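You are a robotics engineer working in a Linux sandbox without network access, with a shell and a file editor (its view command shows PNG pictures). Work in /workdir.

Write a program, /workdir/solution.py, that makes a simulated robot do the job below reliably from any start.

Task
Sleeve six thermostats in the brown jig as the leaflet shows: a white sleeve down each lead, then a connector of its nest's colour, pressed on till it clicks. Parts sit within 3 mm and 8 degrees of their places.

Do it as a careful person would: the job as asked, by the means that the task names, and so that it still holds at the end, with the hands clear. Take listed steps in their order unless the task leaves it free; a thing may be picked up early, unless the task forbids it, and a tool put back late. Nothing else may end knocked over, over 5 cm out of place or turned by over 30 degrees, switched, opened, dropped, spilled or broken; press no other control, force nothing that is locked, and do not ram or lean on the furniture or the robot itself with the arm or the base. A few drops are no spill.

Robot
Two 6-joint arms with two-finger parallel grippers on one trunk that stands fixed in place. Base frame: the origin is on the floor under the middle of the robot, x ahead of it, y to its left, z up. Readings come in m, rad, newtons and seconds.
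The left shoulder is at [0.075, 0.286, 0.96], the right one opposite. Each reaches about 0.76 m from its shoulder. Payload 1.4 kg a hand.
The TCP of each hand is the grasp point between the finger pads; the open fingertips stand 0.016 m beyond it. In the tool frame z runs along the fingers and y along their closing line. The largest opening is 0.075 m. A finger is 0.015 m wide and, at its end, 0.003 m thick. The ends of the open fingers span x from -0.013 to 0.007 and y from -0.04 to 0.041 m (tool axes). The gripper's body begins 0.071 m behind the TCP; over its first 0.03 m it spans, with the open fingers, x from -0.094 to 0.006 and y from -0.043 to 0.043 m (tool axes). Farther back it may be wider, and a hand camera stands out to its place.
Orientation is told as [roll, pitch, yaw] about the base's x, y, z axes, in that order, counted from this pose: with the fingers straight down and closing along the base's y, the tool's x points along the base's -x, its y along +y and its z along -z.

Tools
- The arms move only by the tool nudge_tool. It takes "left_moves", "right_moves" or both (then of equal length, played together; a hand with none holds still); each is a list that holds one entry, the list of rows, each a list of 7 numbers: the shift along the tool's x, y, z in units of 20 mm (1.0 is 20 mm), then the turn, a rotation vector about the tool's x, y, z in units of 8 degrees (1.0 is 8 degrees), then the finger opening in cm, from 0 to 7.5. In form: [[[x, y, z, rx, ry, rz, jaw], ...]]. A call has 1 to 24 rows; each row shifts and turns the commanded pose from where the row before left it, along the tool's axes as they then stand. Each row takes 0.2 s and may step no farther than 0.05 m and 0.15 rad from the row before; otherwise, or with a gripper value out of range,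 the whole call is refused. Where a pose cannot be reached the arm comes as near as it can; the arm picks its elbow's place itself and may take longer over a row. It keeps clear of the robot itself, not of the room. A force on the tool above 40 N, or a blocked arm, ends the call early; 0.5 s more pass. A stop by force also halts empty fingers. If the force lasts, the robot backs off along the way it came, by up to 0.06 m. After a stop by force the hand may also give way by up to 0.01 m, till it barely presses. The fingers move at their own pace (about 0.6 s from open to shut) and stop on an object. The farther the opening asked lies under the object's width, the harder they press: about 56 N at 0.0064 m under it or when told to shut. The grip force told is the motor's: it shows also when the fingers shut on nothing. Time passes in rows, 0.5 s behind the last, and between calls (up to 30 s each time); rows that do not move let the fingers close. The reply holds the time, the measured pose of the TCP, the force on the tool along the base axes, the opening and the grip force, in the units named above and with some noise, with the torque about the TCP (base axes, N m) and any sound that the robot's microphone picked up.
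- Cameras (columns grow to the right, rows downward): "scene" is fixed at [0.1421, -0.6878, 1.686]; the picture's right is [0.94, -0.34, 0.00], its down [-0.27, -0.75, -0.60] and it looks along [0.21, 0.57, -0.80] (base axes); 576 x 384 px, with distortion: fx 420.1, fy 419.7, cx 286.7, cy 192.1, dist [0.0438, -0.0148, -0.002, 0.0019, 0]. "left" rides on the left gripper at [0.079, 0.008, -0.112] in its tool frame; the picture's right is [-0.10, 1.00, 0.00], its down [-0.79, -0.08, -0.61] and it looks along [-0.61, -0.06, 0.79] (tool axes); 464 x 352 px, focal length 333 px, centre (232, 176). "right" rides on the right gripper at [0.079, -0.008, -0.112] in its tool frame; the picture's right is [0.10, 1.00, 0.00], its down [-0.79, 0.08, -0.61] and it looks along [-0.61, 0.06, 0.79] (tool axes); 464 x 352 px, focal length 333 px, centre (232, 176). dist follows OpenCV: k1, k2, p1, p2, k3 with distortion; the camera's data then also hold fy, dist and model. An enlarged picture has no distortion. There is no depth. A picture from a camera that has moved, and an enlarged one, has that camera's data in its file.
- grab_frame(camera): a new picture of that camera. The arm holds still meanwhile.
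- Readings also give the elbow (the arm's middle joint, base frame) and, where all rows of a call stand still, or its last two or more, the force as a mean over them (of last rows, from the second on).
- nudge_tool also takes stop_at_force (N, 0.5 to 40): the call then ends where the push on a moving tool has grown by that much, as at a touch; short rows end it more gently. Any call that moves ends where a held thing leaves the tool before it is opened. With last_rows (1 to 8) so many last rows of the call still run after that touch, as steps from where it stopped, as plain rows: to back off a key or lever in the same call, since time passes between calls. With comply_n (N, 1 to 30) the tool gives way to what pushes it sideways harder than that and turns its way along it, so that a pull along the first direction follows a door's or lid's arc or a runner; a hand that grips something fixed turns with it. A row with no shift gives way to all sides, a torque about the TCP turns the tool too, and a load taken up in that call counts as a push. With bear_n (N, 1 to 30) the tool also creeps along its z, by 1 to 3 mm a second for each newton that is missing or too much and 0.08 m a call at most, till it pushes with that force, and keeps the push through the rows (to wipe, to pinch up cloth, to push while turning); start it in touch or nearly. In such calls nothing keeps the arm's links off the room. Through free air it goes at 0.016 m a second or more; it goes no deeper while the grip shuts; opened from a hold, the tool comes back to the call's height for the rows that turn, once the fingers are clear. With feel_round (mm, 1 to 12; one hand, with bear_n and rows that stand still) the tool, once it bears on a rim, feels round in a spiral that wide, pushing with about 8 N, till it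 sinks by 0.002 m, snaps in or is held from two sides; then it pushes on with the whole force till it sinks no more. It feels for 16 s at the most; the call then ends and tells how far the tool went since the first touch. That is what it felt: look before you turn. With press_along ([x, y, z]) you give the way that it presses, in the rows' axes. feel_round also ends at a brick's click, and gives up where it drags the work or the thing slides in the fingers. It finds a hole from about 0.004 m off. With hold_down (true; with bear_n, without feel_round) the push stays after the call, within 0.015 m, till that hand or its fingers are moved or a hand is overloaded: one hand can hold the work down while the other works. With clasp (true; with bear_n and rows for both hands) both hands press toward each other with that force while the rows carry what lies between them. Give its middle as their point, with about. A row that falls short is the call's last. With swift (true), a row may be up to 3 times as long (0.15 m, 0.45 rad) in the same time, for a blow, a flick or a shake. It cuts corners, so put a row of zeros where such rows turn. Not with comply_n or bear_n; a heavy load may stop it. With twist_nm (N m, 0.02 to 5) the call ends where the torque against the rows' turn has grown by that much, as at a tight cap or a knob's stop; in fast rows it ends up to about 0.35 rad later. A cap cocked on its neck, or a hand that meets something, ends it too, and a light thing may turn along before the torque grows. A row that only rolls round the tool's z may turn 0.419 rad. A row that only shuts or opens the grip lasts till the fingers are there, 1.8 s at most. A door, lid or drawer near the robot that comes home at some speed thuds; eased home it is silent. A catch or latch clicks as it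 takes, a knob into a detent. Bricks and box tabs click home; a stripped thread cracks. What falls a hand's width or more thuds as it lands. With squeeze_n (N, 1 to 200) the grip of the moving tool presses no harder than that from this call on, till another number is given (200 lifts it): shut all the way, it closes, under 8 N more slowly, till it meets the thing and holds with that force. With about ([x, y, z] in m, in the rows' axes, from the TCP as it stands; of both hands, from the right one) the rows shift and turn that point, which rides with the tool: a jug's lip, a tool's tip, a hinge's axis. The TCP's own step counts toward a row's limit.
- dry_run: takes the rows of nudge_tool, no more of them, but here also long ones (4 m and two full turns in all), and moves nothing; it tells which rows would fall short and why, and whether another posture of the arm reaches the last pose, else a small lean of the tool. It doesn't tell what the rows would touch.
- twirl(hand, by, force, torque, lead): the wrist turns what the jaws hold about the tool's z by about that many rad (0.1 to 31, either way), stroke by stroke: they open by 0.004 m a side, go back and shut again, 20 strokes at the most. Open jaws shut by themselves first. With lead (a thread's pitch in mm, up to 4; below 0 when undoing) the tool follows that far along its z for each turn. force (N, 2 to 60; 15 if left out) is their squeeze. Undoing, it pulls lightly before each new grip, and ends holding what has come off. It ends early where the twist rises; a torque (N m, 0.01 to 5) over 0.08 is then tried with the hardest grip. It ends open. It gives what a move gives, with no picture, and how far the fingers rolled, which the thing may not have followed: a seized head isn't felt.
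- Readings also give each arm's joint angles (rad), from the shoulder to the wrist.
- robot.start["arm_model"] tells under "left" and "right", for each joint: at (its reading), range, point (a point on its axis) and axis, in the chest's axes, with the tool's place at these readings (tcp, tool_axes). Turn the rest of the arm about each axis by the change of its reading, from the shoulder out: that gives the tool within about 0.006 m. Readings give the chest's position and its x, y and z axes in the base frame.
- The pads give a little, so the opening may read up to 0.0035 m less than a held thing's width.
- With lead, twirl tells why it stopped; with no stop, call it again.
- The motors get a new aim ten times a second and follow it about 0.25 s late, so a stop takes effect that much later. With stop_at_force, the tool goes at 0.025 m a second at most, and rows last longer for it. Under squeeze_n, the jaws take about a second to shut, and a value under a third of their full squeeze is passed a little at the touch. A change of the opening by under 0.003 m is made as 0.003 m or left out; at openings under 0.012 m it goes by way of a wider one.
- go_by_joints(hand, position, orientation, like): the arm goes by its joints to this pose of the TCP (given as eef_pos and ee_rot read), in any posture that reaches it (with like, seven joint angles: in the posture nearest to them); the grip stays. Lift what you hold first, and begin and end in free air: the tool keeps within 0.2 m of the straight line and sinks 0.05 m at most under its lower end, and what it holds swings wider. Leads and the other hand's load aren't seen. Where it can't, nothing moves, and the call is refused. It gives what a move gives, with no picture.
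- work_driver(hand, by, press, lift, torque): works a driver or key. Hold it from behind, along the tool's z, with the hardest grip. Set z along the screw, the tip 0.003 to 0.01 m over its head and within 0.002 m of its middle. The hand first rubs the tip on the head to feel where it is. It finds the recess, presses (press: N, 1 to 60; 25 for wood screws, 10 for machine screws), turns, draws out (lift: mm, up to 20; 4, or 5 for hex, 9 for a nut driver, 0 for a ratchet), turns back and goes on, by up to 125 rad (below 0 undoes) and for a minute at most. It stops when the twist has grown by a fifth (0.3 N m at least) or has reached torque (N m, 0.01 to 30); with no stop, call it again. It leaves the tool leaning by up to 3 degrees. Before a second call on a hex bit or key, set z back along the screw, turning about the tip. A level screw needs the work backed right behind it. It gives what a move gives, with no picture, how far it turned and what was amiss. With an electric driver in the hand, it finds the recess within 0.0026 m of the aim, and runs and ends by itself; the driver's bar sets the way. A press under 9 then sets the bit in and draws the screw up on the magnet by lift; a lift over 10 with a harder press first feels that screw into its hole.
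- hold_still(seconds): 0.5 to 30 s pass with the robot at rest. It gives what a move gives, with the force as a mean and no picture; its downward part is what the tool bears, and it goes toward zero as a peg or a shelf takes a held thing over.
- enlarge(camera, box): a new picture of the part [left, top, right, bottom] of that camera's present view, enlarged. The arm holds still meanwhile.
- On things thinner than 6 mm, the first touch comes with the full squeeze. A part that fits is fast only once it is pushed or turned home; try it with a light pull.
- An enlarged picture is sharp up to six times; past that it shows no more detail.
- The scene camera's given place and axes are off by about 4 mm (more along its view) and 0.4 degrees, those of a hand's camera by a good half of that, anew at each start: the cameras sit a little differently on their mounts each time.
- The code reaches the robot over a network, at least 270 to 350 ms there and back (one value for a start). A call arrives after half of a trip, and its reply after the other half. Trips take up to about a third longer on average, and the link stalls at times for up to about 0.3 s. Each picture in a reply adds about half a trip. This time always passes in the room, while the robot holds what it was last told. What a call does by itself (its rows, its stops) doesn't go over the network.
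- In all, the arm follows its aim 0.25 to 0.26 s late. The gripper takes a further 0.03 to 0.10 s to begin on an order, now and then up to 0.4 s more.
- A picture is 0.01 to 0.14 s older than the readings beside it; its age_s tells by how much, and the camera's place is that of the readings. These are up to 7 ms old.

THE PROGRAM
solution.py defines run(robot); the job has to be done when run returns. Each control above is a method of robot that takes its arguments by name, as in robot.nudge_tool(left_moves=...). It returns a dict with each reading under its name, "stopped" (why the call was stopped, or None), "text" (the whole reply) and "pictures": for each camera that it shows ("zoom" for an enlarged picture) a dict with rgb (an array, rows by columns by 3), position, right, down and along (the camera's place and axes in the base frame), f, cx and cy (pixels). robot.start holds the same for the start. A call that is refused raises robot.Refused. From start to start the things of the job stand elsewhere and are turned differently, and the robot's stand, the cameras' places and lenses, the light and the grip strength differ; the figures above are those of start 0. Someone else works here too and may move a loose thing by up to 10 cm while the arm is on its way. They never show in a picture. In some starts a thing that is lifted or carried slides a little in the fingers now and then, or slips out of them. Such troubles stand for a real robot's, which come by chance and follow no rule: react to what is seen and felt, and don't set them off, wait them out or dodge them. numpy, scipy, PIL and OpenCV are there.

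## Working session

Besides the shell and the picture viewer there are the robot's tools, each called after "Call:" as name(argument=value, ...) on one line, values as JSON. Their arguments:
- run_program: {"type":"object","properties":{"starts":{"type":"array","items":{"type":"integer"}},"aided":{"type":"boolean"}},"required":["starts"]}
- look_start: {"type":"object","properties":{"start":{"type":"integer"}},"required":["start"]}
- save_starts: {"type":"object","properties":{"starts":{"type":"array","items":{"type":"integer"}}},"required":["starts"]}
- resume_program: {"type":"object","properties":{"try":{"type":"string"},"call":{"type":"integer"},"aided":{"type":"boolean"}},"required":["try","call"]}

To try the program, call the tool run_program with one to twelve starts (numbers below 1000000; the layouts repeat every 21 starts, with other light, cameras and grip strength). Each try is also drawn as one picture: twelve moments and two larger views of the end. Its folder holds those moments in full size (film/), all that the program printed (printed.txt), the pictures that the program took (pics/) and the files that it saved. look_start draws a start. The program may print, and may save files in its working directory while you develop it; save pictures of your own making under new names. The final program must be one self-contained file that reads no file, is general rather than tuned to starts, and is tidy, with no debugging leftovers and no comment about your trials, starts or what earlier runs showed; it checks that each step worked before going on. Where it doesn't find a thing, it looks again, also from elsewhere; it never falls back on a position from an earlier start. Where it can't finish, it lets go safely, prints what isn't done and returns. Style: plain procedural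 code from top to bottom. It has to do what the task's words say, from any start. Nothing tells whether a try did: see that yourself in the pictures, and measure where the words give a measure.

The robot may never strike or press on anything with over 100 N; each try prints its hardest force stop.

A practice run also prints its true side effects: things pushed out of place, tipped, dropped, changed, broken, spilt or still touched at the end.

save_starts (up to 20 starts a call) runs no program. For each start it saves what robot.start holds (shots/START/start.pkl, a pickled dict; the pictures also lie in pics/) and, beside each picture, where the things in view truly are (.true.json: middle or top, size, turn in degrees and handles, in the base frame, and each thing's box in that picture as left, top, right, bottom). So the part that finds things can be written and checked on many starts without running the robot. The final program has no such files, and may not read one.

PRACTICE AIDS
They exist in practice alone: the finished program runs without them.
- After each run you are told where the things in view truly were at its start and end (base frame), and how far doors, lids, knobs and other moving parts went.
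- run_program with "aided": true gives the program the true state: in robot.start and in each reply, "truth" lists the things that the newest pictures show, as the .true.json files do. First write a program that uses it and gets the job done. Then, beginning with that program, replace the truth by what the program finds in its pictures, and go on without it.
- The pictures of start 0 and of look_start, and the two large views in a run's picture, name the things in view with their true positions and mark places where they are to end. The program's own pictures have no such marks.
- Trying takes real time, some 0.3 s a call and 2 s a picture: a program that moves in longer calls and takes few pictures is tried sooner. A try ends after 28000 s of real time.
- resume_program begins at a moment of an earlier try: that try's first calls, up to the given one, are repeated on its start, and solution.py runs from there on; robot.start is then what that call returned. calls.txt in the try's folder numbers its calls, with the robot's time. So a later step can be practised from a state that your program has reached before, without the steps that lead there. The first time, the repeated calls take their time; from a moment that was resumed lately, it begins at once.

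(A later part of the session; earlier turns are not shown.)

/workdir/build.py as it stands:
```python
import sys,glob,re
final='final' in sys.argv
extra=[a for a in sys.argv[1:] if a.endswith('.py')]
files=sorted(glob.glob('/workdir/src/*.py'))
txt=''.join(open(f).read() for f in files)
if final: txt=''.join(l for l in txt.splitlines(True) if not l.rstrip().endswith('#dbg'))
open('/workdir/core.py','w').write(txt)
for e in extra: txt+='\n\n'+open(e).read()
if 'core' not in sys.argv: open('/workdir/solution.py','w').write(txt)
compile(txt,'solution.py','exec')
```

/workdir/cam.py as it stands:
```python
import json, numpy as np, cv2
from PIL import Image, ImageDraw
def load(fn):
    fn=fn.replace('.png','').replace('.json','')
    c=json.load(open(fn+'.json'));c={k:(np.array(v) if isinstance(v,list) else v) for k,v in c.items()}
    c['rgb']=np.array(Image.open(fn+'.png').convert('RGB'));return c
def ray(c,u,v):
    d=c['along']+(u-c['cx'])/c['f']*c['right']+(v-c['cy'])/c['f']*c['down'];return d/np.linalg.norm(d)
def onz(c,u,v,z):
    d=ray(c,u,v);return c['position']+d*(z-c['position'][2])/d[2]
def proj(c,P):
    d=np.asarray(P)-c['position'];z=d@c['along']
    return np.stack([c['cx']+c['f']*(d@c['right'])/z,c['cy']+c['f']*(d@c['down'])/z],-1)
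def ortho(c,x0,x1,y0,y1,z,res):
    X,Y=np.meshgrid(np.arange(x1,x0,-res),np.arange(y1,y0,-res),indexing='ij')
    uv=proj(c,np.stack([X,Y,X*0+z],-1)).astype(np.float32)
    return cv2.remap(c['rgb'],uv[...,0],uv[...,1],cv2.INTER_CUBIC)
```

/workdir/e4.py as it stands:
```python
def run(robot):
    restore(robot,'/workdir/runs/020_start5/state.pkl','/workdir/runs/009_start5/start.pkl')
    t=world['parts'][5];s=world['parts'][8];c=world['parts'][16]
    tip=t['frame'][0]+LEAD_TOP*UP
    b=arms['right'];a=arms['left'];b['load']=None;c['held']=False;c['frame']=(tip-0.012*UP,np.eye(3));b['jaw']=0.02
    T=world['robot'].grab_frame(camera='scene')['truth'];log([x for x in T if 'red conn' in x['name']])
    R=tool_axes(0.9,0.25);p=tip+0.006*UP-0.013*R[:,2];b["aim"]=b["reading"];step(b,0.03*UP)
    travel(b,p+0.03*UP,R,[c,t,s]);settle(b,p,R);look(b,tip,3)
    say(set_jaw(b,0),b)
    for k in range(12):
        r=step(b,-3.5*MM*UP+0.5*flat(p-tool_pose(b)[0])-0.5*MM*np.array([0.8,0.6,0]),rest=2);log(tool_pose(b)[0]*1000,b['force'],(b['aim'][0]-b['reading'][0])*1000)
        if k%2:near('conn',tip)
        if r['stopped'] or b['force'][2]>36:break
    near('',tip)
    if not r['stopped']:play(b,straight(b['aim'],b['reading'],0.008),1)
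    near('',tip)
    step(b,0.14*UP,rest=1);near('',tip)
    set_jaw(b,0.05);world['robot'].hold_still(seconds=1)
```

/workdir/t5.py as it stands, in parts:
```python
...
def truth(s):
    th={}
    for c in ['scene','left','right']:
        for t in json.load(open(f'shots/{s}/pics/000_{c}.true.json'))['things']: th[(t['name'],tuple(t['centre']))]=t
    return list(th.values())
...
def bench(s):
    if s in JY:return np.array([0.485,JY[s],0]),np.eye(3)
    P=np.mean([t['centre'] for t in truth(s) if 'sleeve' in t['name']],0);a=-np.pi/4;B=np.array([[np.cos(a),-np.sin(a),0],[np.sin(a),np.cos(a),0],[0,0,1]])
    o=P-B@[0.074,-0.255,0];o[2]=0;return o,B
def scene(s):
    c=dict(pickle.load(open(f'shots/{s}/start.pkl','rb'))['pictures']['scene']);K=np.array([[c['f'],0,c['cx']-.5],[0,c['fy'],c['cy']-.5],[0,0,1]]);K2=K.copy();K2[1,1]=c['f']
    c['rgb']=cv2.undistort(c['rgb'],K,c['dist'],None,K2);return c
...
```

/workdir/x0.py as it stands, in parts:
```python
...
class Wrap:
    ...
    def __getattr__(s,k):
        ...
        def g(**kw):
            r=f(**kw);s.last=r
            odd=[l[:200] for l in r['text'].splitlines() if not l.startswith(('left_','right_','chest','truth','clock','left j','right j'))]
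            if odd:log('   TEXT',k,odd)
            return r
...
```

```bash
cd /workdir && sed -i 's/R=tool_axes(0.9,0.25)/R=tool_axes(0.65,0.5)/; s/r=step(b,-3.5\*MM\*UP+0.5\*flat(p-tool_pose(b)\[0\])-0.5\*MM\*np.array(\[0.8,0.6,0\]),rest=2)/g=give(b,tip,1\/STIFF+FLEX)*3.3;r=step(b,g[:3],g[3:],tip,rest=2)/' e4.py && head -5 e3.py > e5.py && cat e4.py >> e5.py && sed -i "s/'left j','right j'))\]/'left j','right j','taken'))]/" x0.py && python3 build.py x0.py e5.py
```

```text
(no output)
```

Call:
resume_program(try="runs/020_start5", call=202, aided=true)

```text
start 5: the program ran to its end; ended at 333 s after 31 calls; force stops 0; side effects: none; picture: runs/024_start5/film.png
truly, at the start (base frame, m): stiff-lead thermostat middle [0.478, 0.196, 0.787], turned 160.0 degrees; short sleeve middle [0.537, -0.313, 0.777], turned -90.0 degrees; stiff-lead thermostat middle [0.632, 0.037, 0.787], turned 178.0 degrees; short sleeve middle [0.537, -0.355, 0.777], turned -90.0 degrees; stiff-lead thermostat middle [0.585, 0.182, 0.787], turned 124.0 degrees; short sleeve middle [0.537, -0.397, 0.777], turned -90.0 degrees; stiff-lead thermostat middle [0.432, -0.044, 0.787], turned -168.0 degrees; short sleeve middle [0.581, -0.313, 0.777], turned -90.0 degrees; stiff-lead thermostat middle [0.692, 0.234, 0.787], turned -1.0 degrees; short sleeve middle [0.581, -0.355, 0.777], turned -90.0 degrees; stiff-lead thermostat middle [0.402, 0.019, 0.787], turned -120.0 degrees; short sleeve middle [0.581, -0.397, 0.777], turned -90.0 degrees; red connector middle [0.486, -0.074, 0.753], turned -153.0 degrees; blue connector middle [0.369, -0.328, 0.745], turned 162.0 degrees; yellow connector middle [0.508, -0.117, 0.759], turned 48.0 degrees; blue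 connector middle [0.503, -0.274, 0.745], turned 178.0 degrees
truly, at the end (base frame, m): stiff-lead thermostat middle [0.478, 0.196, 0.787], turned 160.0 degrees; short sleeve middle [0.537, -0.313, 0.777], turned -90.0 degrees; stiff-lead thermostat middle [0.632, 0.037, 0.787], turned 178.0 degrees; short sleeve middle [0.537, -0.355, 0.777], turned -90.0 degrees; stiff-lead thermostat middle [0.585, 0.182, 0.787], turned 124.0 degrees; short sleeve middle [0.519, 0.048, 0.754], turned -51.0 degrees; stiff-lead thermostat middle [0.432, -0.044, 0.787], turned -168.0 degrees; short sleeve middle [0.581, -0.313, 0.777], turned -90.0 degrees; stiff-lead thermostat middle [0.692, 0.234, 0.787], turned -1.0 degrees; short sleeve middle [0.581, -0.355, 0.777], turned -90.0 degrees; stiff-lead thermostat middle [0.521, 0.05, 0.754], turned -49.0 degrees; short sleeve middle [0.581, -0.397, 0.777], turned -90.0 degrees; red connector middle [0.486, -0.074, 0.753], turned -153.0 degrees; blue connector middle [0.369, -0.328, 0.745], turned 162.0 degrees; yellow connector middle [0.508, -0.117, 0.759], turned 48.0 degrees; red connector middle [0.559, 0.079, 0.745], turned 98.0 degrees
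 289.6 [{'name': 'red connector', 'centre': [0.486, -0.074, 0.753], 'size': [0.009, 0.009, 0.026], 'yaw': -153.0, 'tilt': 90, 'foot_top_z': [0.748, 0.759]}, {'name': 'red connector', 'centre': [0.485, 0.02, 0.845], 'size': [0.009, 0.009, 0.026], 'yaw': 176.0, 'tilt': 3, 'foot_top_z': [0.831, 0.858]}]
 303.8    TEXT enlarge ['2.99 times; it has an f, cx and cy of its own']
 305.6 None tcp [475.65  16.45 857.84] F [3.4 3.9 0. ] open 8.2 58.1 lag [ 1.02 -0.13  0.97] []
 307.1 [474.86  15.86 856.23] [4.9 3.5 4.3] [-3.27 -4.66 -3.94]
 308.5 [474.19  15.55 855.23] [1.  1.5 6.6] [-8.8  -8.02 -9.44]
 308.5 ed connector [0.485, 0.019, 0.845] yaw 177.0 tilt 3 z [0.831, 0.858]
 310.4 [474.15  15.36 853.63] [-3.8 -2.8 10.6] [-14.3  -12.36 -14.27]
 311.9 [473.38  14.93 852.33] [-2.8 -1.2 15.7] [-19.5  -15.9  -19.38]
 311.9 ed connector [0.486, 0.019, 0.844] yaw 177.0 tilt 3 z [0.831, 0.858]
 313.8 [472.96  14.38 850.82] [-1.4 -1.3 20.6] [-24.06 -20.68 -24.3 ]
 315.3 [471.36  13.31 847.72] [-0.7  0.3 25.2] [-28.55 -23.32 -27.51]
 315.3 ed connector [0.486, 0.02, 0.844] yaw 177.0 tilt 3 z [0.831, 0.858]
 317.2 [470.55  12.41 842.81] [-1.9 -2.2 26. ] [-32.79 -27.59 -28.88]
 318.6 [469.93  12.38 841.81] [ 0.8  0.4 32. ] [-38.18 -31.42 -34.01]
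 318.6 ed connector [0.487, 0.02, 0.844] yaw 177.0 tilt 3 z [0.831, 0.858]
 320.6 [470.04  11.99 840.  ] [-6.6 -5.3 37.6] [-43.67 -35.76 -38.31]
 320.6 short sleeve [0.487, 0.021, 0.79] yaw -82.0 tilt 1 z [0.757, 0.823] d thermostat [0.487, 0.021, 0.795] yaw -90.0 tilt 1 z [0.748, 0.843] ed connector [0.487, 0.021, 0.844] yaw 177.0 tilt 3 z [0.831, 0.858]
 323.9 short sleeve [0.488, 0.021, 0.791] yaw -82.0 tilt 2 z [0.758, 0.824] d thermostat [0.487, 0.021, 0.796] yaw -90.0 tilt 2 z [0.748, 0.843] ed connector [0.488, 0.021, 0.845] yaw 177.0 tilt 3 z [0.831, 0.858]
 328.5 short sleeve [0.482, 0.017, 0.916] yaw -81.0 tilt 1 z [0.883, 0.949] d thermostat [0.481, 0.017, 0.921] yaw -90.0 tilt 1 z [0.874, 0.969] ed connector [0.48, 0.016, 0.97] yaw 177.0 tilt 0 z [0.957, 0.983]
 328.5    TEXT nudge_tool ['heard: thud']
```

```bash
cd /workdir && ls shots/0 shots/0/pics && python3 - <<'E'
from PIL import Image
import glob
ims=[Image.open(glob.glob(f'/workdir/shots/{s}/pics/*scene.png')[0]) for s in (0,1,2,6,7,9,11,13,16)]
W=Image.new('RGB',(576*3,384*3))
for k,i in enumerate(ims):W.paste(i,(k%3*576,k//3*384))
W.save('/workdir/pics/a.png')
E
cat t5.py | head -40
```

```text
shots/0:
pics
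start.pkl

shots/0/pics:
000_left.json
000_left.png
000_left.true.json
000_right.json
000_right.png
000_right.true.json
000_scene.json
000_scene.png
000_scene.true.json
from cam import *
import pickle
np.set_printoptions(linewidth=200,suppress=True,precision=3)
def truth(s):
    th={}
    for c in ['scene','left','right']:
        for t in json.load(open(f'shots/{s}/pics/000_{c}.true.json'))['things']: th[(t['name'],tuple(t['centre']))]=t
    return list(th.values())
JY={0:0,1:-.05,2:0,3:.1,4:0,5:-.1,9:.05,10:.05,12:.05,13:-.1,14:-.05,16:-.1,18:.05,19:0}
def bench(s):
    if s in JY:return np.array([0.485,JY[s],0]),np.eye(3)
    P=np.mean([t['centre'] for t in truth(s) if 'sleeve' in t['name']],0);a=-np.pi/4;B=np.array([[np.cos(a),-np.sin(a),0],[np.sin(a),np.cos(a),0],[0,0,1]])
    o=P-B@[0.074,-0.255,0];o[2]=0;return o,B
def scene(s):
    c=dict(pickle.load(open(f'shots/{s}/start.pkl','rb'))['pictures']['scene']);K=np.array([[c['f'],0,c['cx']-.5],[0,c['fy'],c['cy']-.5],[0,0,1]]);K2=K.copy();K2[1,1]=c['f']
    c['rgb']=cv2.undistort(c['rgb'],K,c['dist'],None,K2);return c
if __name__=='__main__':
    W=Image.new('RGB',(5*400,4*250))
    for s in range(20):
        c=scene(s);o,B=bench(s)
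        X,Y=np.meshgrid(np.arange(0.6,-0.4,-0.004),np.arange(0.9,-0.7,-0.004),indexing='ij')
        uv=proj(c,np.stack([X,Y,X*0+0.745],-1)@B.T+o).astype(np.float32)-.5
        im=Image.fromarray(cv2.remap(c['rgb'],uv[...,0],uv[...,1],cv2.INTER_LINEAR));d=ImageDraw.Draw(im)
        for x in (0,0.2):d.line([(0,(0.6-x)/.004),(400,(0.6-x)/.004)],fill=(0,255,255))
        for y in (-0.2,0,0.2,0.4):d.line([((0.9-y)/.004,0),((0.9-y)/.004,250)],fill=(0,255,255))
        d.text((2,2),str(s),fill=(255,0,0));W.paste(im,(s%5*400,s//5*250))
        if s not in JY:print(s,o)
    W.save('pics/a.png')
    for k in('thermo','conn'):
        P=np.array([(np.array(t['centre'])-bench(s)[0])@bench(s)[1] for s in range(20) for t in truth(s) if k in t['name']]);print(k,P.min(0),P.max(0))
```

View /workdir/pics/a.png

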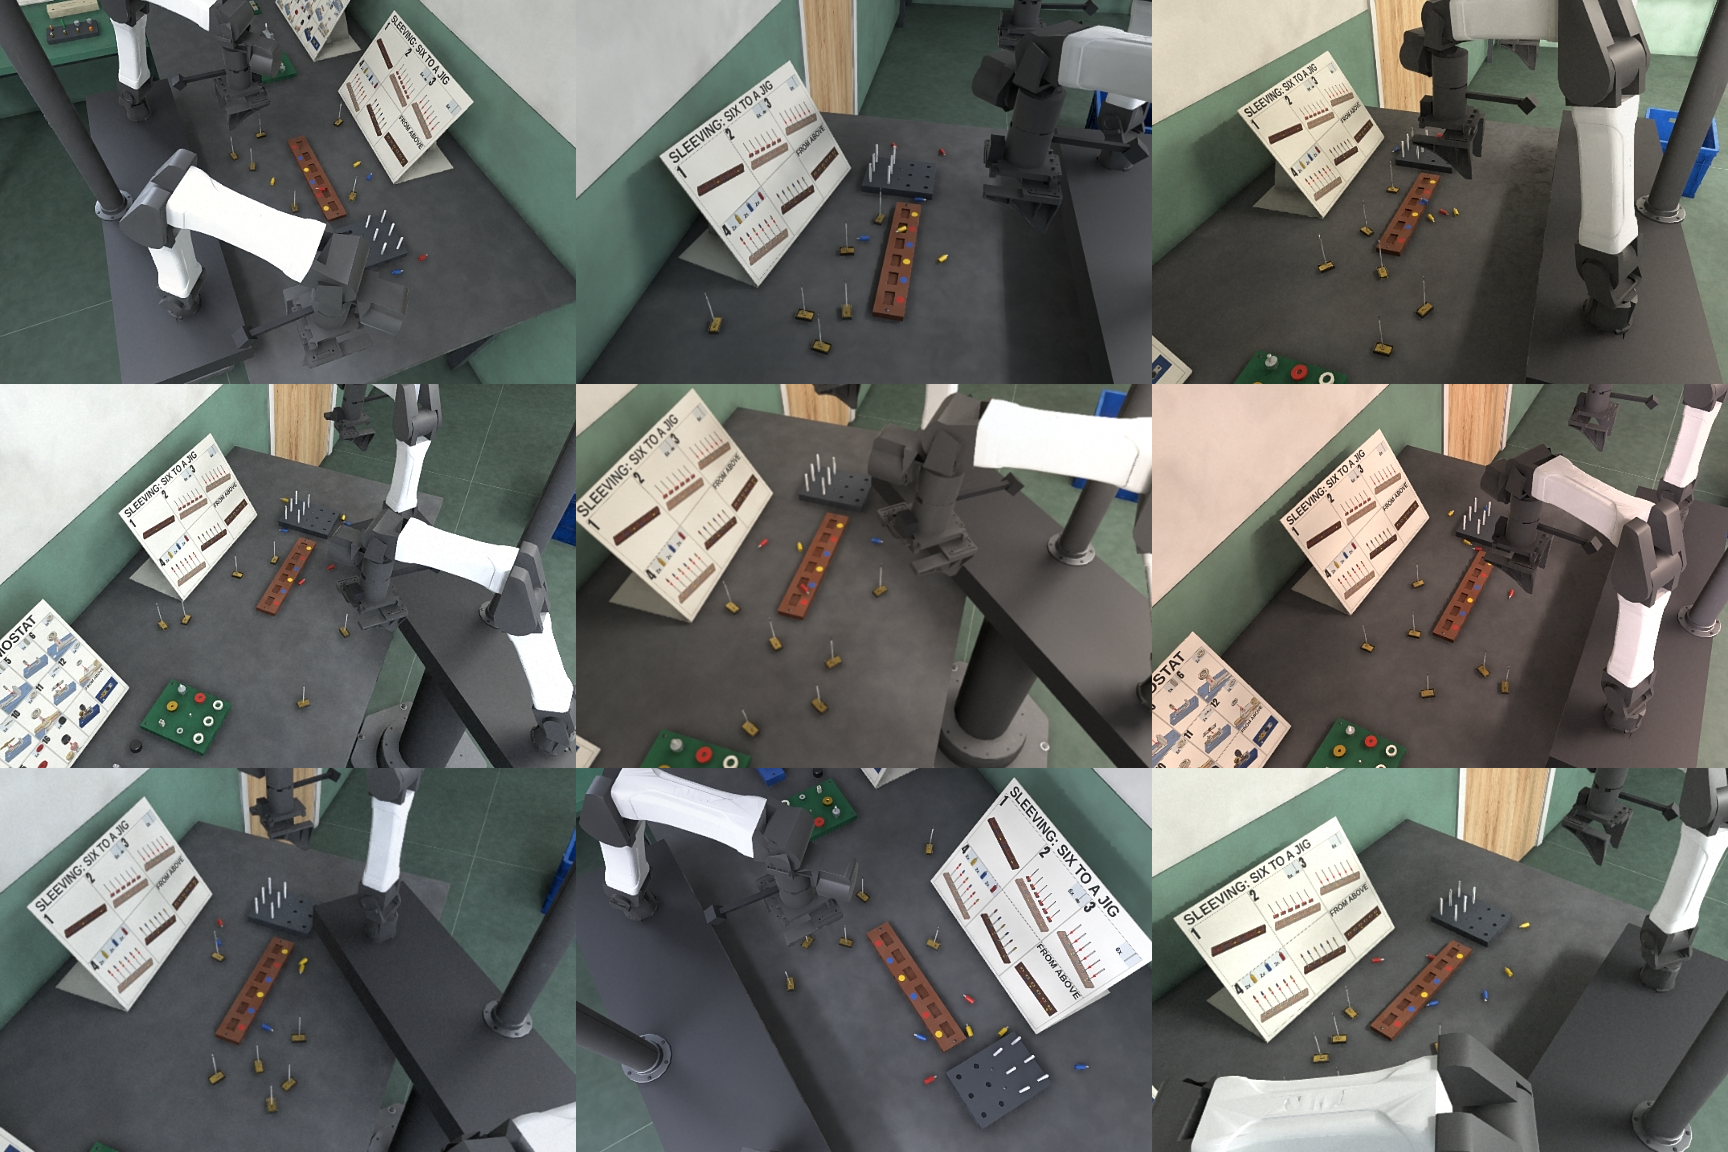

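```bash
cd /workdir && sed -n '/^def run/,$p' runs/016_start5/solution.py | cut -c1-260; python3 - <<'E'
import sys;sys.path.insert(0,'/workdir')
from t5 import *
from collections import Counter
for s in range(20):
    o,B=bench(s);T=[t for t in truth(s) if 'conn' in t['name']]
    print(s,o[:2].round(3),len(T),' '.join('%s(%d,%d,%d|%d%s)'%(t['name'][0],*((np.array(t['centre'])-o)@B*1000-[0,0,740]),t['yaw'],'' if t['tilt']==90 else ' T%d'%t['tilt']) for t in T))
E
```

```text
def run(robot):
    restore(robot,'/workdir/runs/012_start5/state.pkl','/workdir/runs/009_start5/start.pkl')
    world['supports']=[(world['jig'],(-0.032,-0.156),(0.024,0.156))]
    a=arms['left'];t=world['parts'][5]
    nest=(placed(world['jig'],(0,NEST_Y[0],0.003)),world['jig'][1]@yawed(-90*DEG))
    log(lower(a,t,nest[0],8*MM,2.5*MM))
    set_jaw(a,0.02);t['held']=False;a['load']=None;t['frame']=nest_frame(0)
    v=look(a,nest[0],1.6);log(locate_camera(v),v['fit'][:2]);t['frame'],q=fit_part([v],t,ON_LEVEL);log((t['frame'][0]-nest_frame(0)[0])/MM,q)
    tip=t['frame'][0]+LEAD_TOP*UP
    a['jaw']=0.06;park(a)
    s=world['parts'][8]
    goals=upright_goals(t['frame'][0]+12*MM*UP)
    m=choose_move(s,goals,0.09,spare=[t]);log(m)
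    b=m['arm'];b['jaw']=m['opening'];g,R=tool_for(s['frame'],m['grip'])
    travel(b,g,R)
    v=look(b,g-0.012*UP,2.5);r=find_rod(v,s['frame'][0]+0.018*UP,g,SLEEVE_RADIUS,6*MM,2*MM);log(np.array(r)*1000)
    s['frame']=(s['frame'][0]+r[0]*across_view(v,g),s['frame'][1]);settle(b,*tool_for(s['frame'],m['grip']),0.7*MM,tries=3)
    say(set_jaw(b,0),b);note_grip(b,s,tool_pose(b))
    step(b,0.03*UP,pace=0.004);look(b)
    G=tool_for((tip+8*MM*UP,goals[1][m['goal']]),s['grip'])
    travel(b,*G)
    travel(a,*watch_from(a,b,[G,(G[0]-0.09*UP,G[1])],tip,[t]))
    for k in range(3):
        measure_over(b,a,s,tip,4*MM);log('foot',(s['frame'][0]-tip)/MM,s['frame'][1][:,2]/DEG)
        settle(b,*upright_over(b,s,tip+5*MM*UP),0.7*MM,about=tip+5*MM*UP,tries=3)
    near('',tip)
    log(lower(b,s,tip,14*MM))
    look(a,tip,4);look(b,tip,2);near('',tip)
    log(lower(b,s,tip,72*MM,8*MM))
    look(a,tip-0.05*UP,2);near('',tip)
    set_jaw(b,0.02);s['held']=False;b['load']=None;s['frame']=(t['frame'][0]+10*MM*UP,np.eye(3))
    near('',tip)
    park(b)
    look(a,tip-0.04*UP,2);near('',tip)
    dump('state.pkl');world['robot'].hold_still(seconds=0.5)
0 [0.485 0.   ] 4 r(152,-335,5|13) b(144,-55,5|39) y(-123,27,5|59) b(71,-348,5|-8)
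1 [ 0.485 -0.05 ] 4 r(-65,-390,5|118) b(78,-33,5|14) y(3,-64,15|142 T83) b(-27,-185,4|95)
2 [0.485 0.   ] 6 r(-83,-12,5|156) b(-27,-28,19|146) y(-60,18,5|133) b(143,-265,5|72) r(34,-395,5|-171) y(-107,-25,5|-61)
3 [0.485 0.1  ] 6 r(-123,-6,5|142) b(100,-40,5|-37) y(147,-64,5|108) b(150,-235,5|176) r(-101,-347,5|-37) y(-16,48,18|122)
4 [0.485 0.   ] 4 r(-46,87,5|-16) y(49,-352,5|-65) b(-84,-286,5|24) r(27,-387,5|-101)
5 [ 0.485 -0.1  ] 4 r(1,26,13|-153) b(-115,-228,5|162) y(23,-17,19|48) b(18,-174,5|178)
6 [ 0.343 -0.414] 4 r(-110,-82,5|-166) b(88,-173,4|59) y(148,-316,5|-46) b(-87,-285,5|-60)
7 [ 0.378 -0.308] 4 r(-12,91,19|-176) b(57,-323,5|-44) y(51,-36,5|-105) b(-119,-105,5|141)
8 [ 0.484 -0.202] 4 r(-19,65,19|-54) b(-52,-167,5|110) y(58,-156,5|-143) r(51,11,5|-144)
9 [0.485 0.05 ] 4 r(36,-165,5|24) b(3,-364,5|81) y(69,-178,5|167) b(76,-338,5|-74)
10 [0.485 0.05 ] 6 r(-72,-84,5|-118) b(-115,99,5|59) y(-52,-126,5|-24) b(-89,-247,5|-126) r(109,-110,5|-151) y(34,-98,5|73)
11 [ 0.343 -0.343] 4 r(172,-154,5|93) b(-71,93,5|129) y(-76,-88,5|57) b(149,-94,5|-89)
12 [0.485 0.05 ] 5 r(94,-180,5|-127) b(-16,-124,18|-25) y(96,-354,5|-152) b(96,-101,5|49) r(-24,-10,19|154)
13 [ 0.485 -0.1  ] 4 r(-83,-186,5|-5) b(193,-319,5|-29) y(41,-143,5|77) b(-54,-103,5|127)
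14 [ 0.485 -0.05 ] 4 r(-43,-185,5|178) b(157,-61,5|-59) y(139,-84,5|-3) b(50,21,5|57)
15 [ 0.343 -0.343] 4 b(137,-188,5|119) y(-5,18,16|-83 T117) b(54,-371,5|180) r(159,-25,5|130)
16 [ 0.485 -0.1  ] 5 r(135,-5,5|-132) b(-130,-54,5|125) y(-90,-308,5|59) b(-44,30,5|56) r(38,-84,4|-83)
17 [ 0.413 -0.272] 4 r(-64,-73,5|17) b(76,-357,5|-77) y(126,30,5|-2) b(-47,-37,5|-41)
18 [0.485 0.05 ] 4 r(-125,-206,5|148) b(-107,-264,5|-135) y(-45,-327,5|176) b(122,4,5|47)
19 [0.485 0.   ] 4 r(62,-167,5|144) b(86,54,5|117) y(73,-389,5|140) b(-2,-73,13|1)
```

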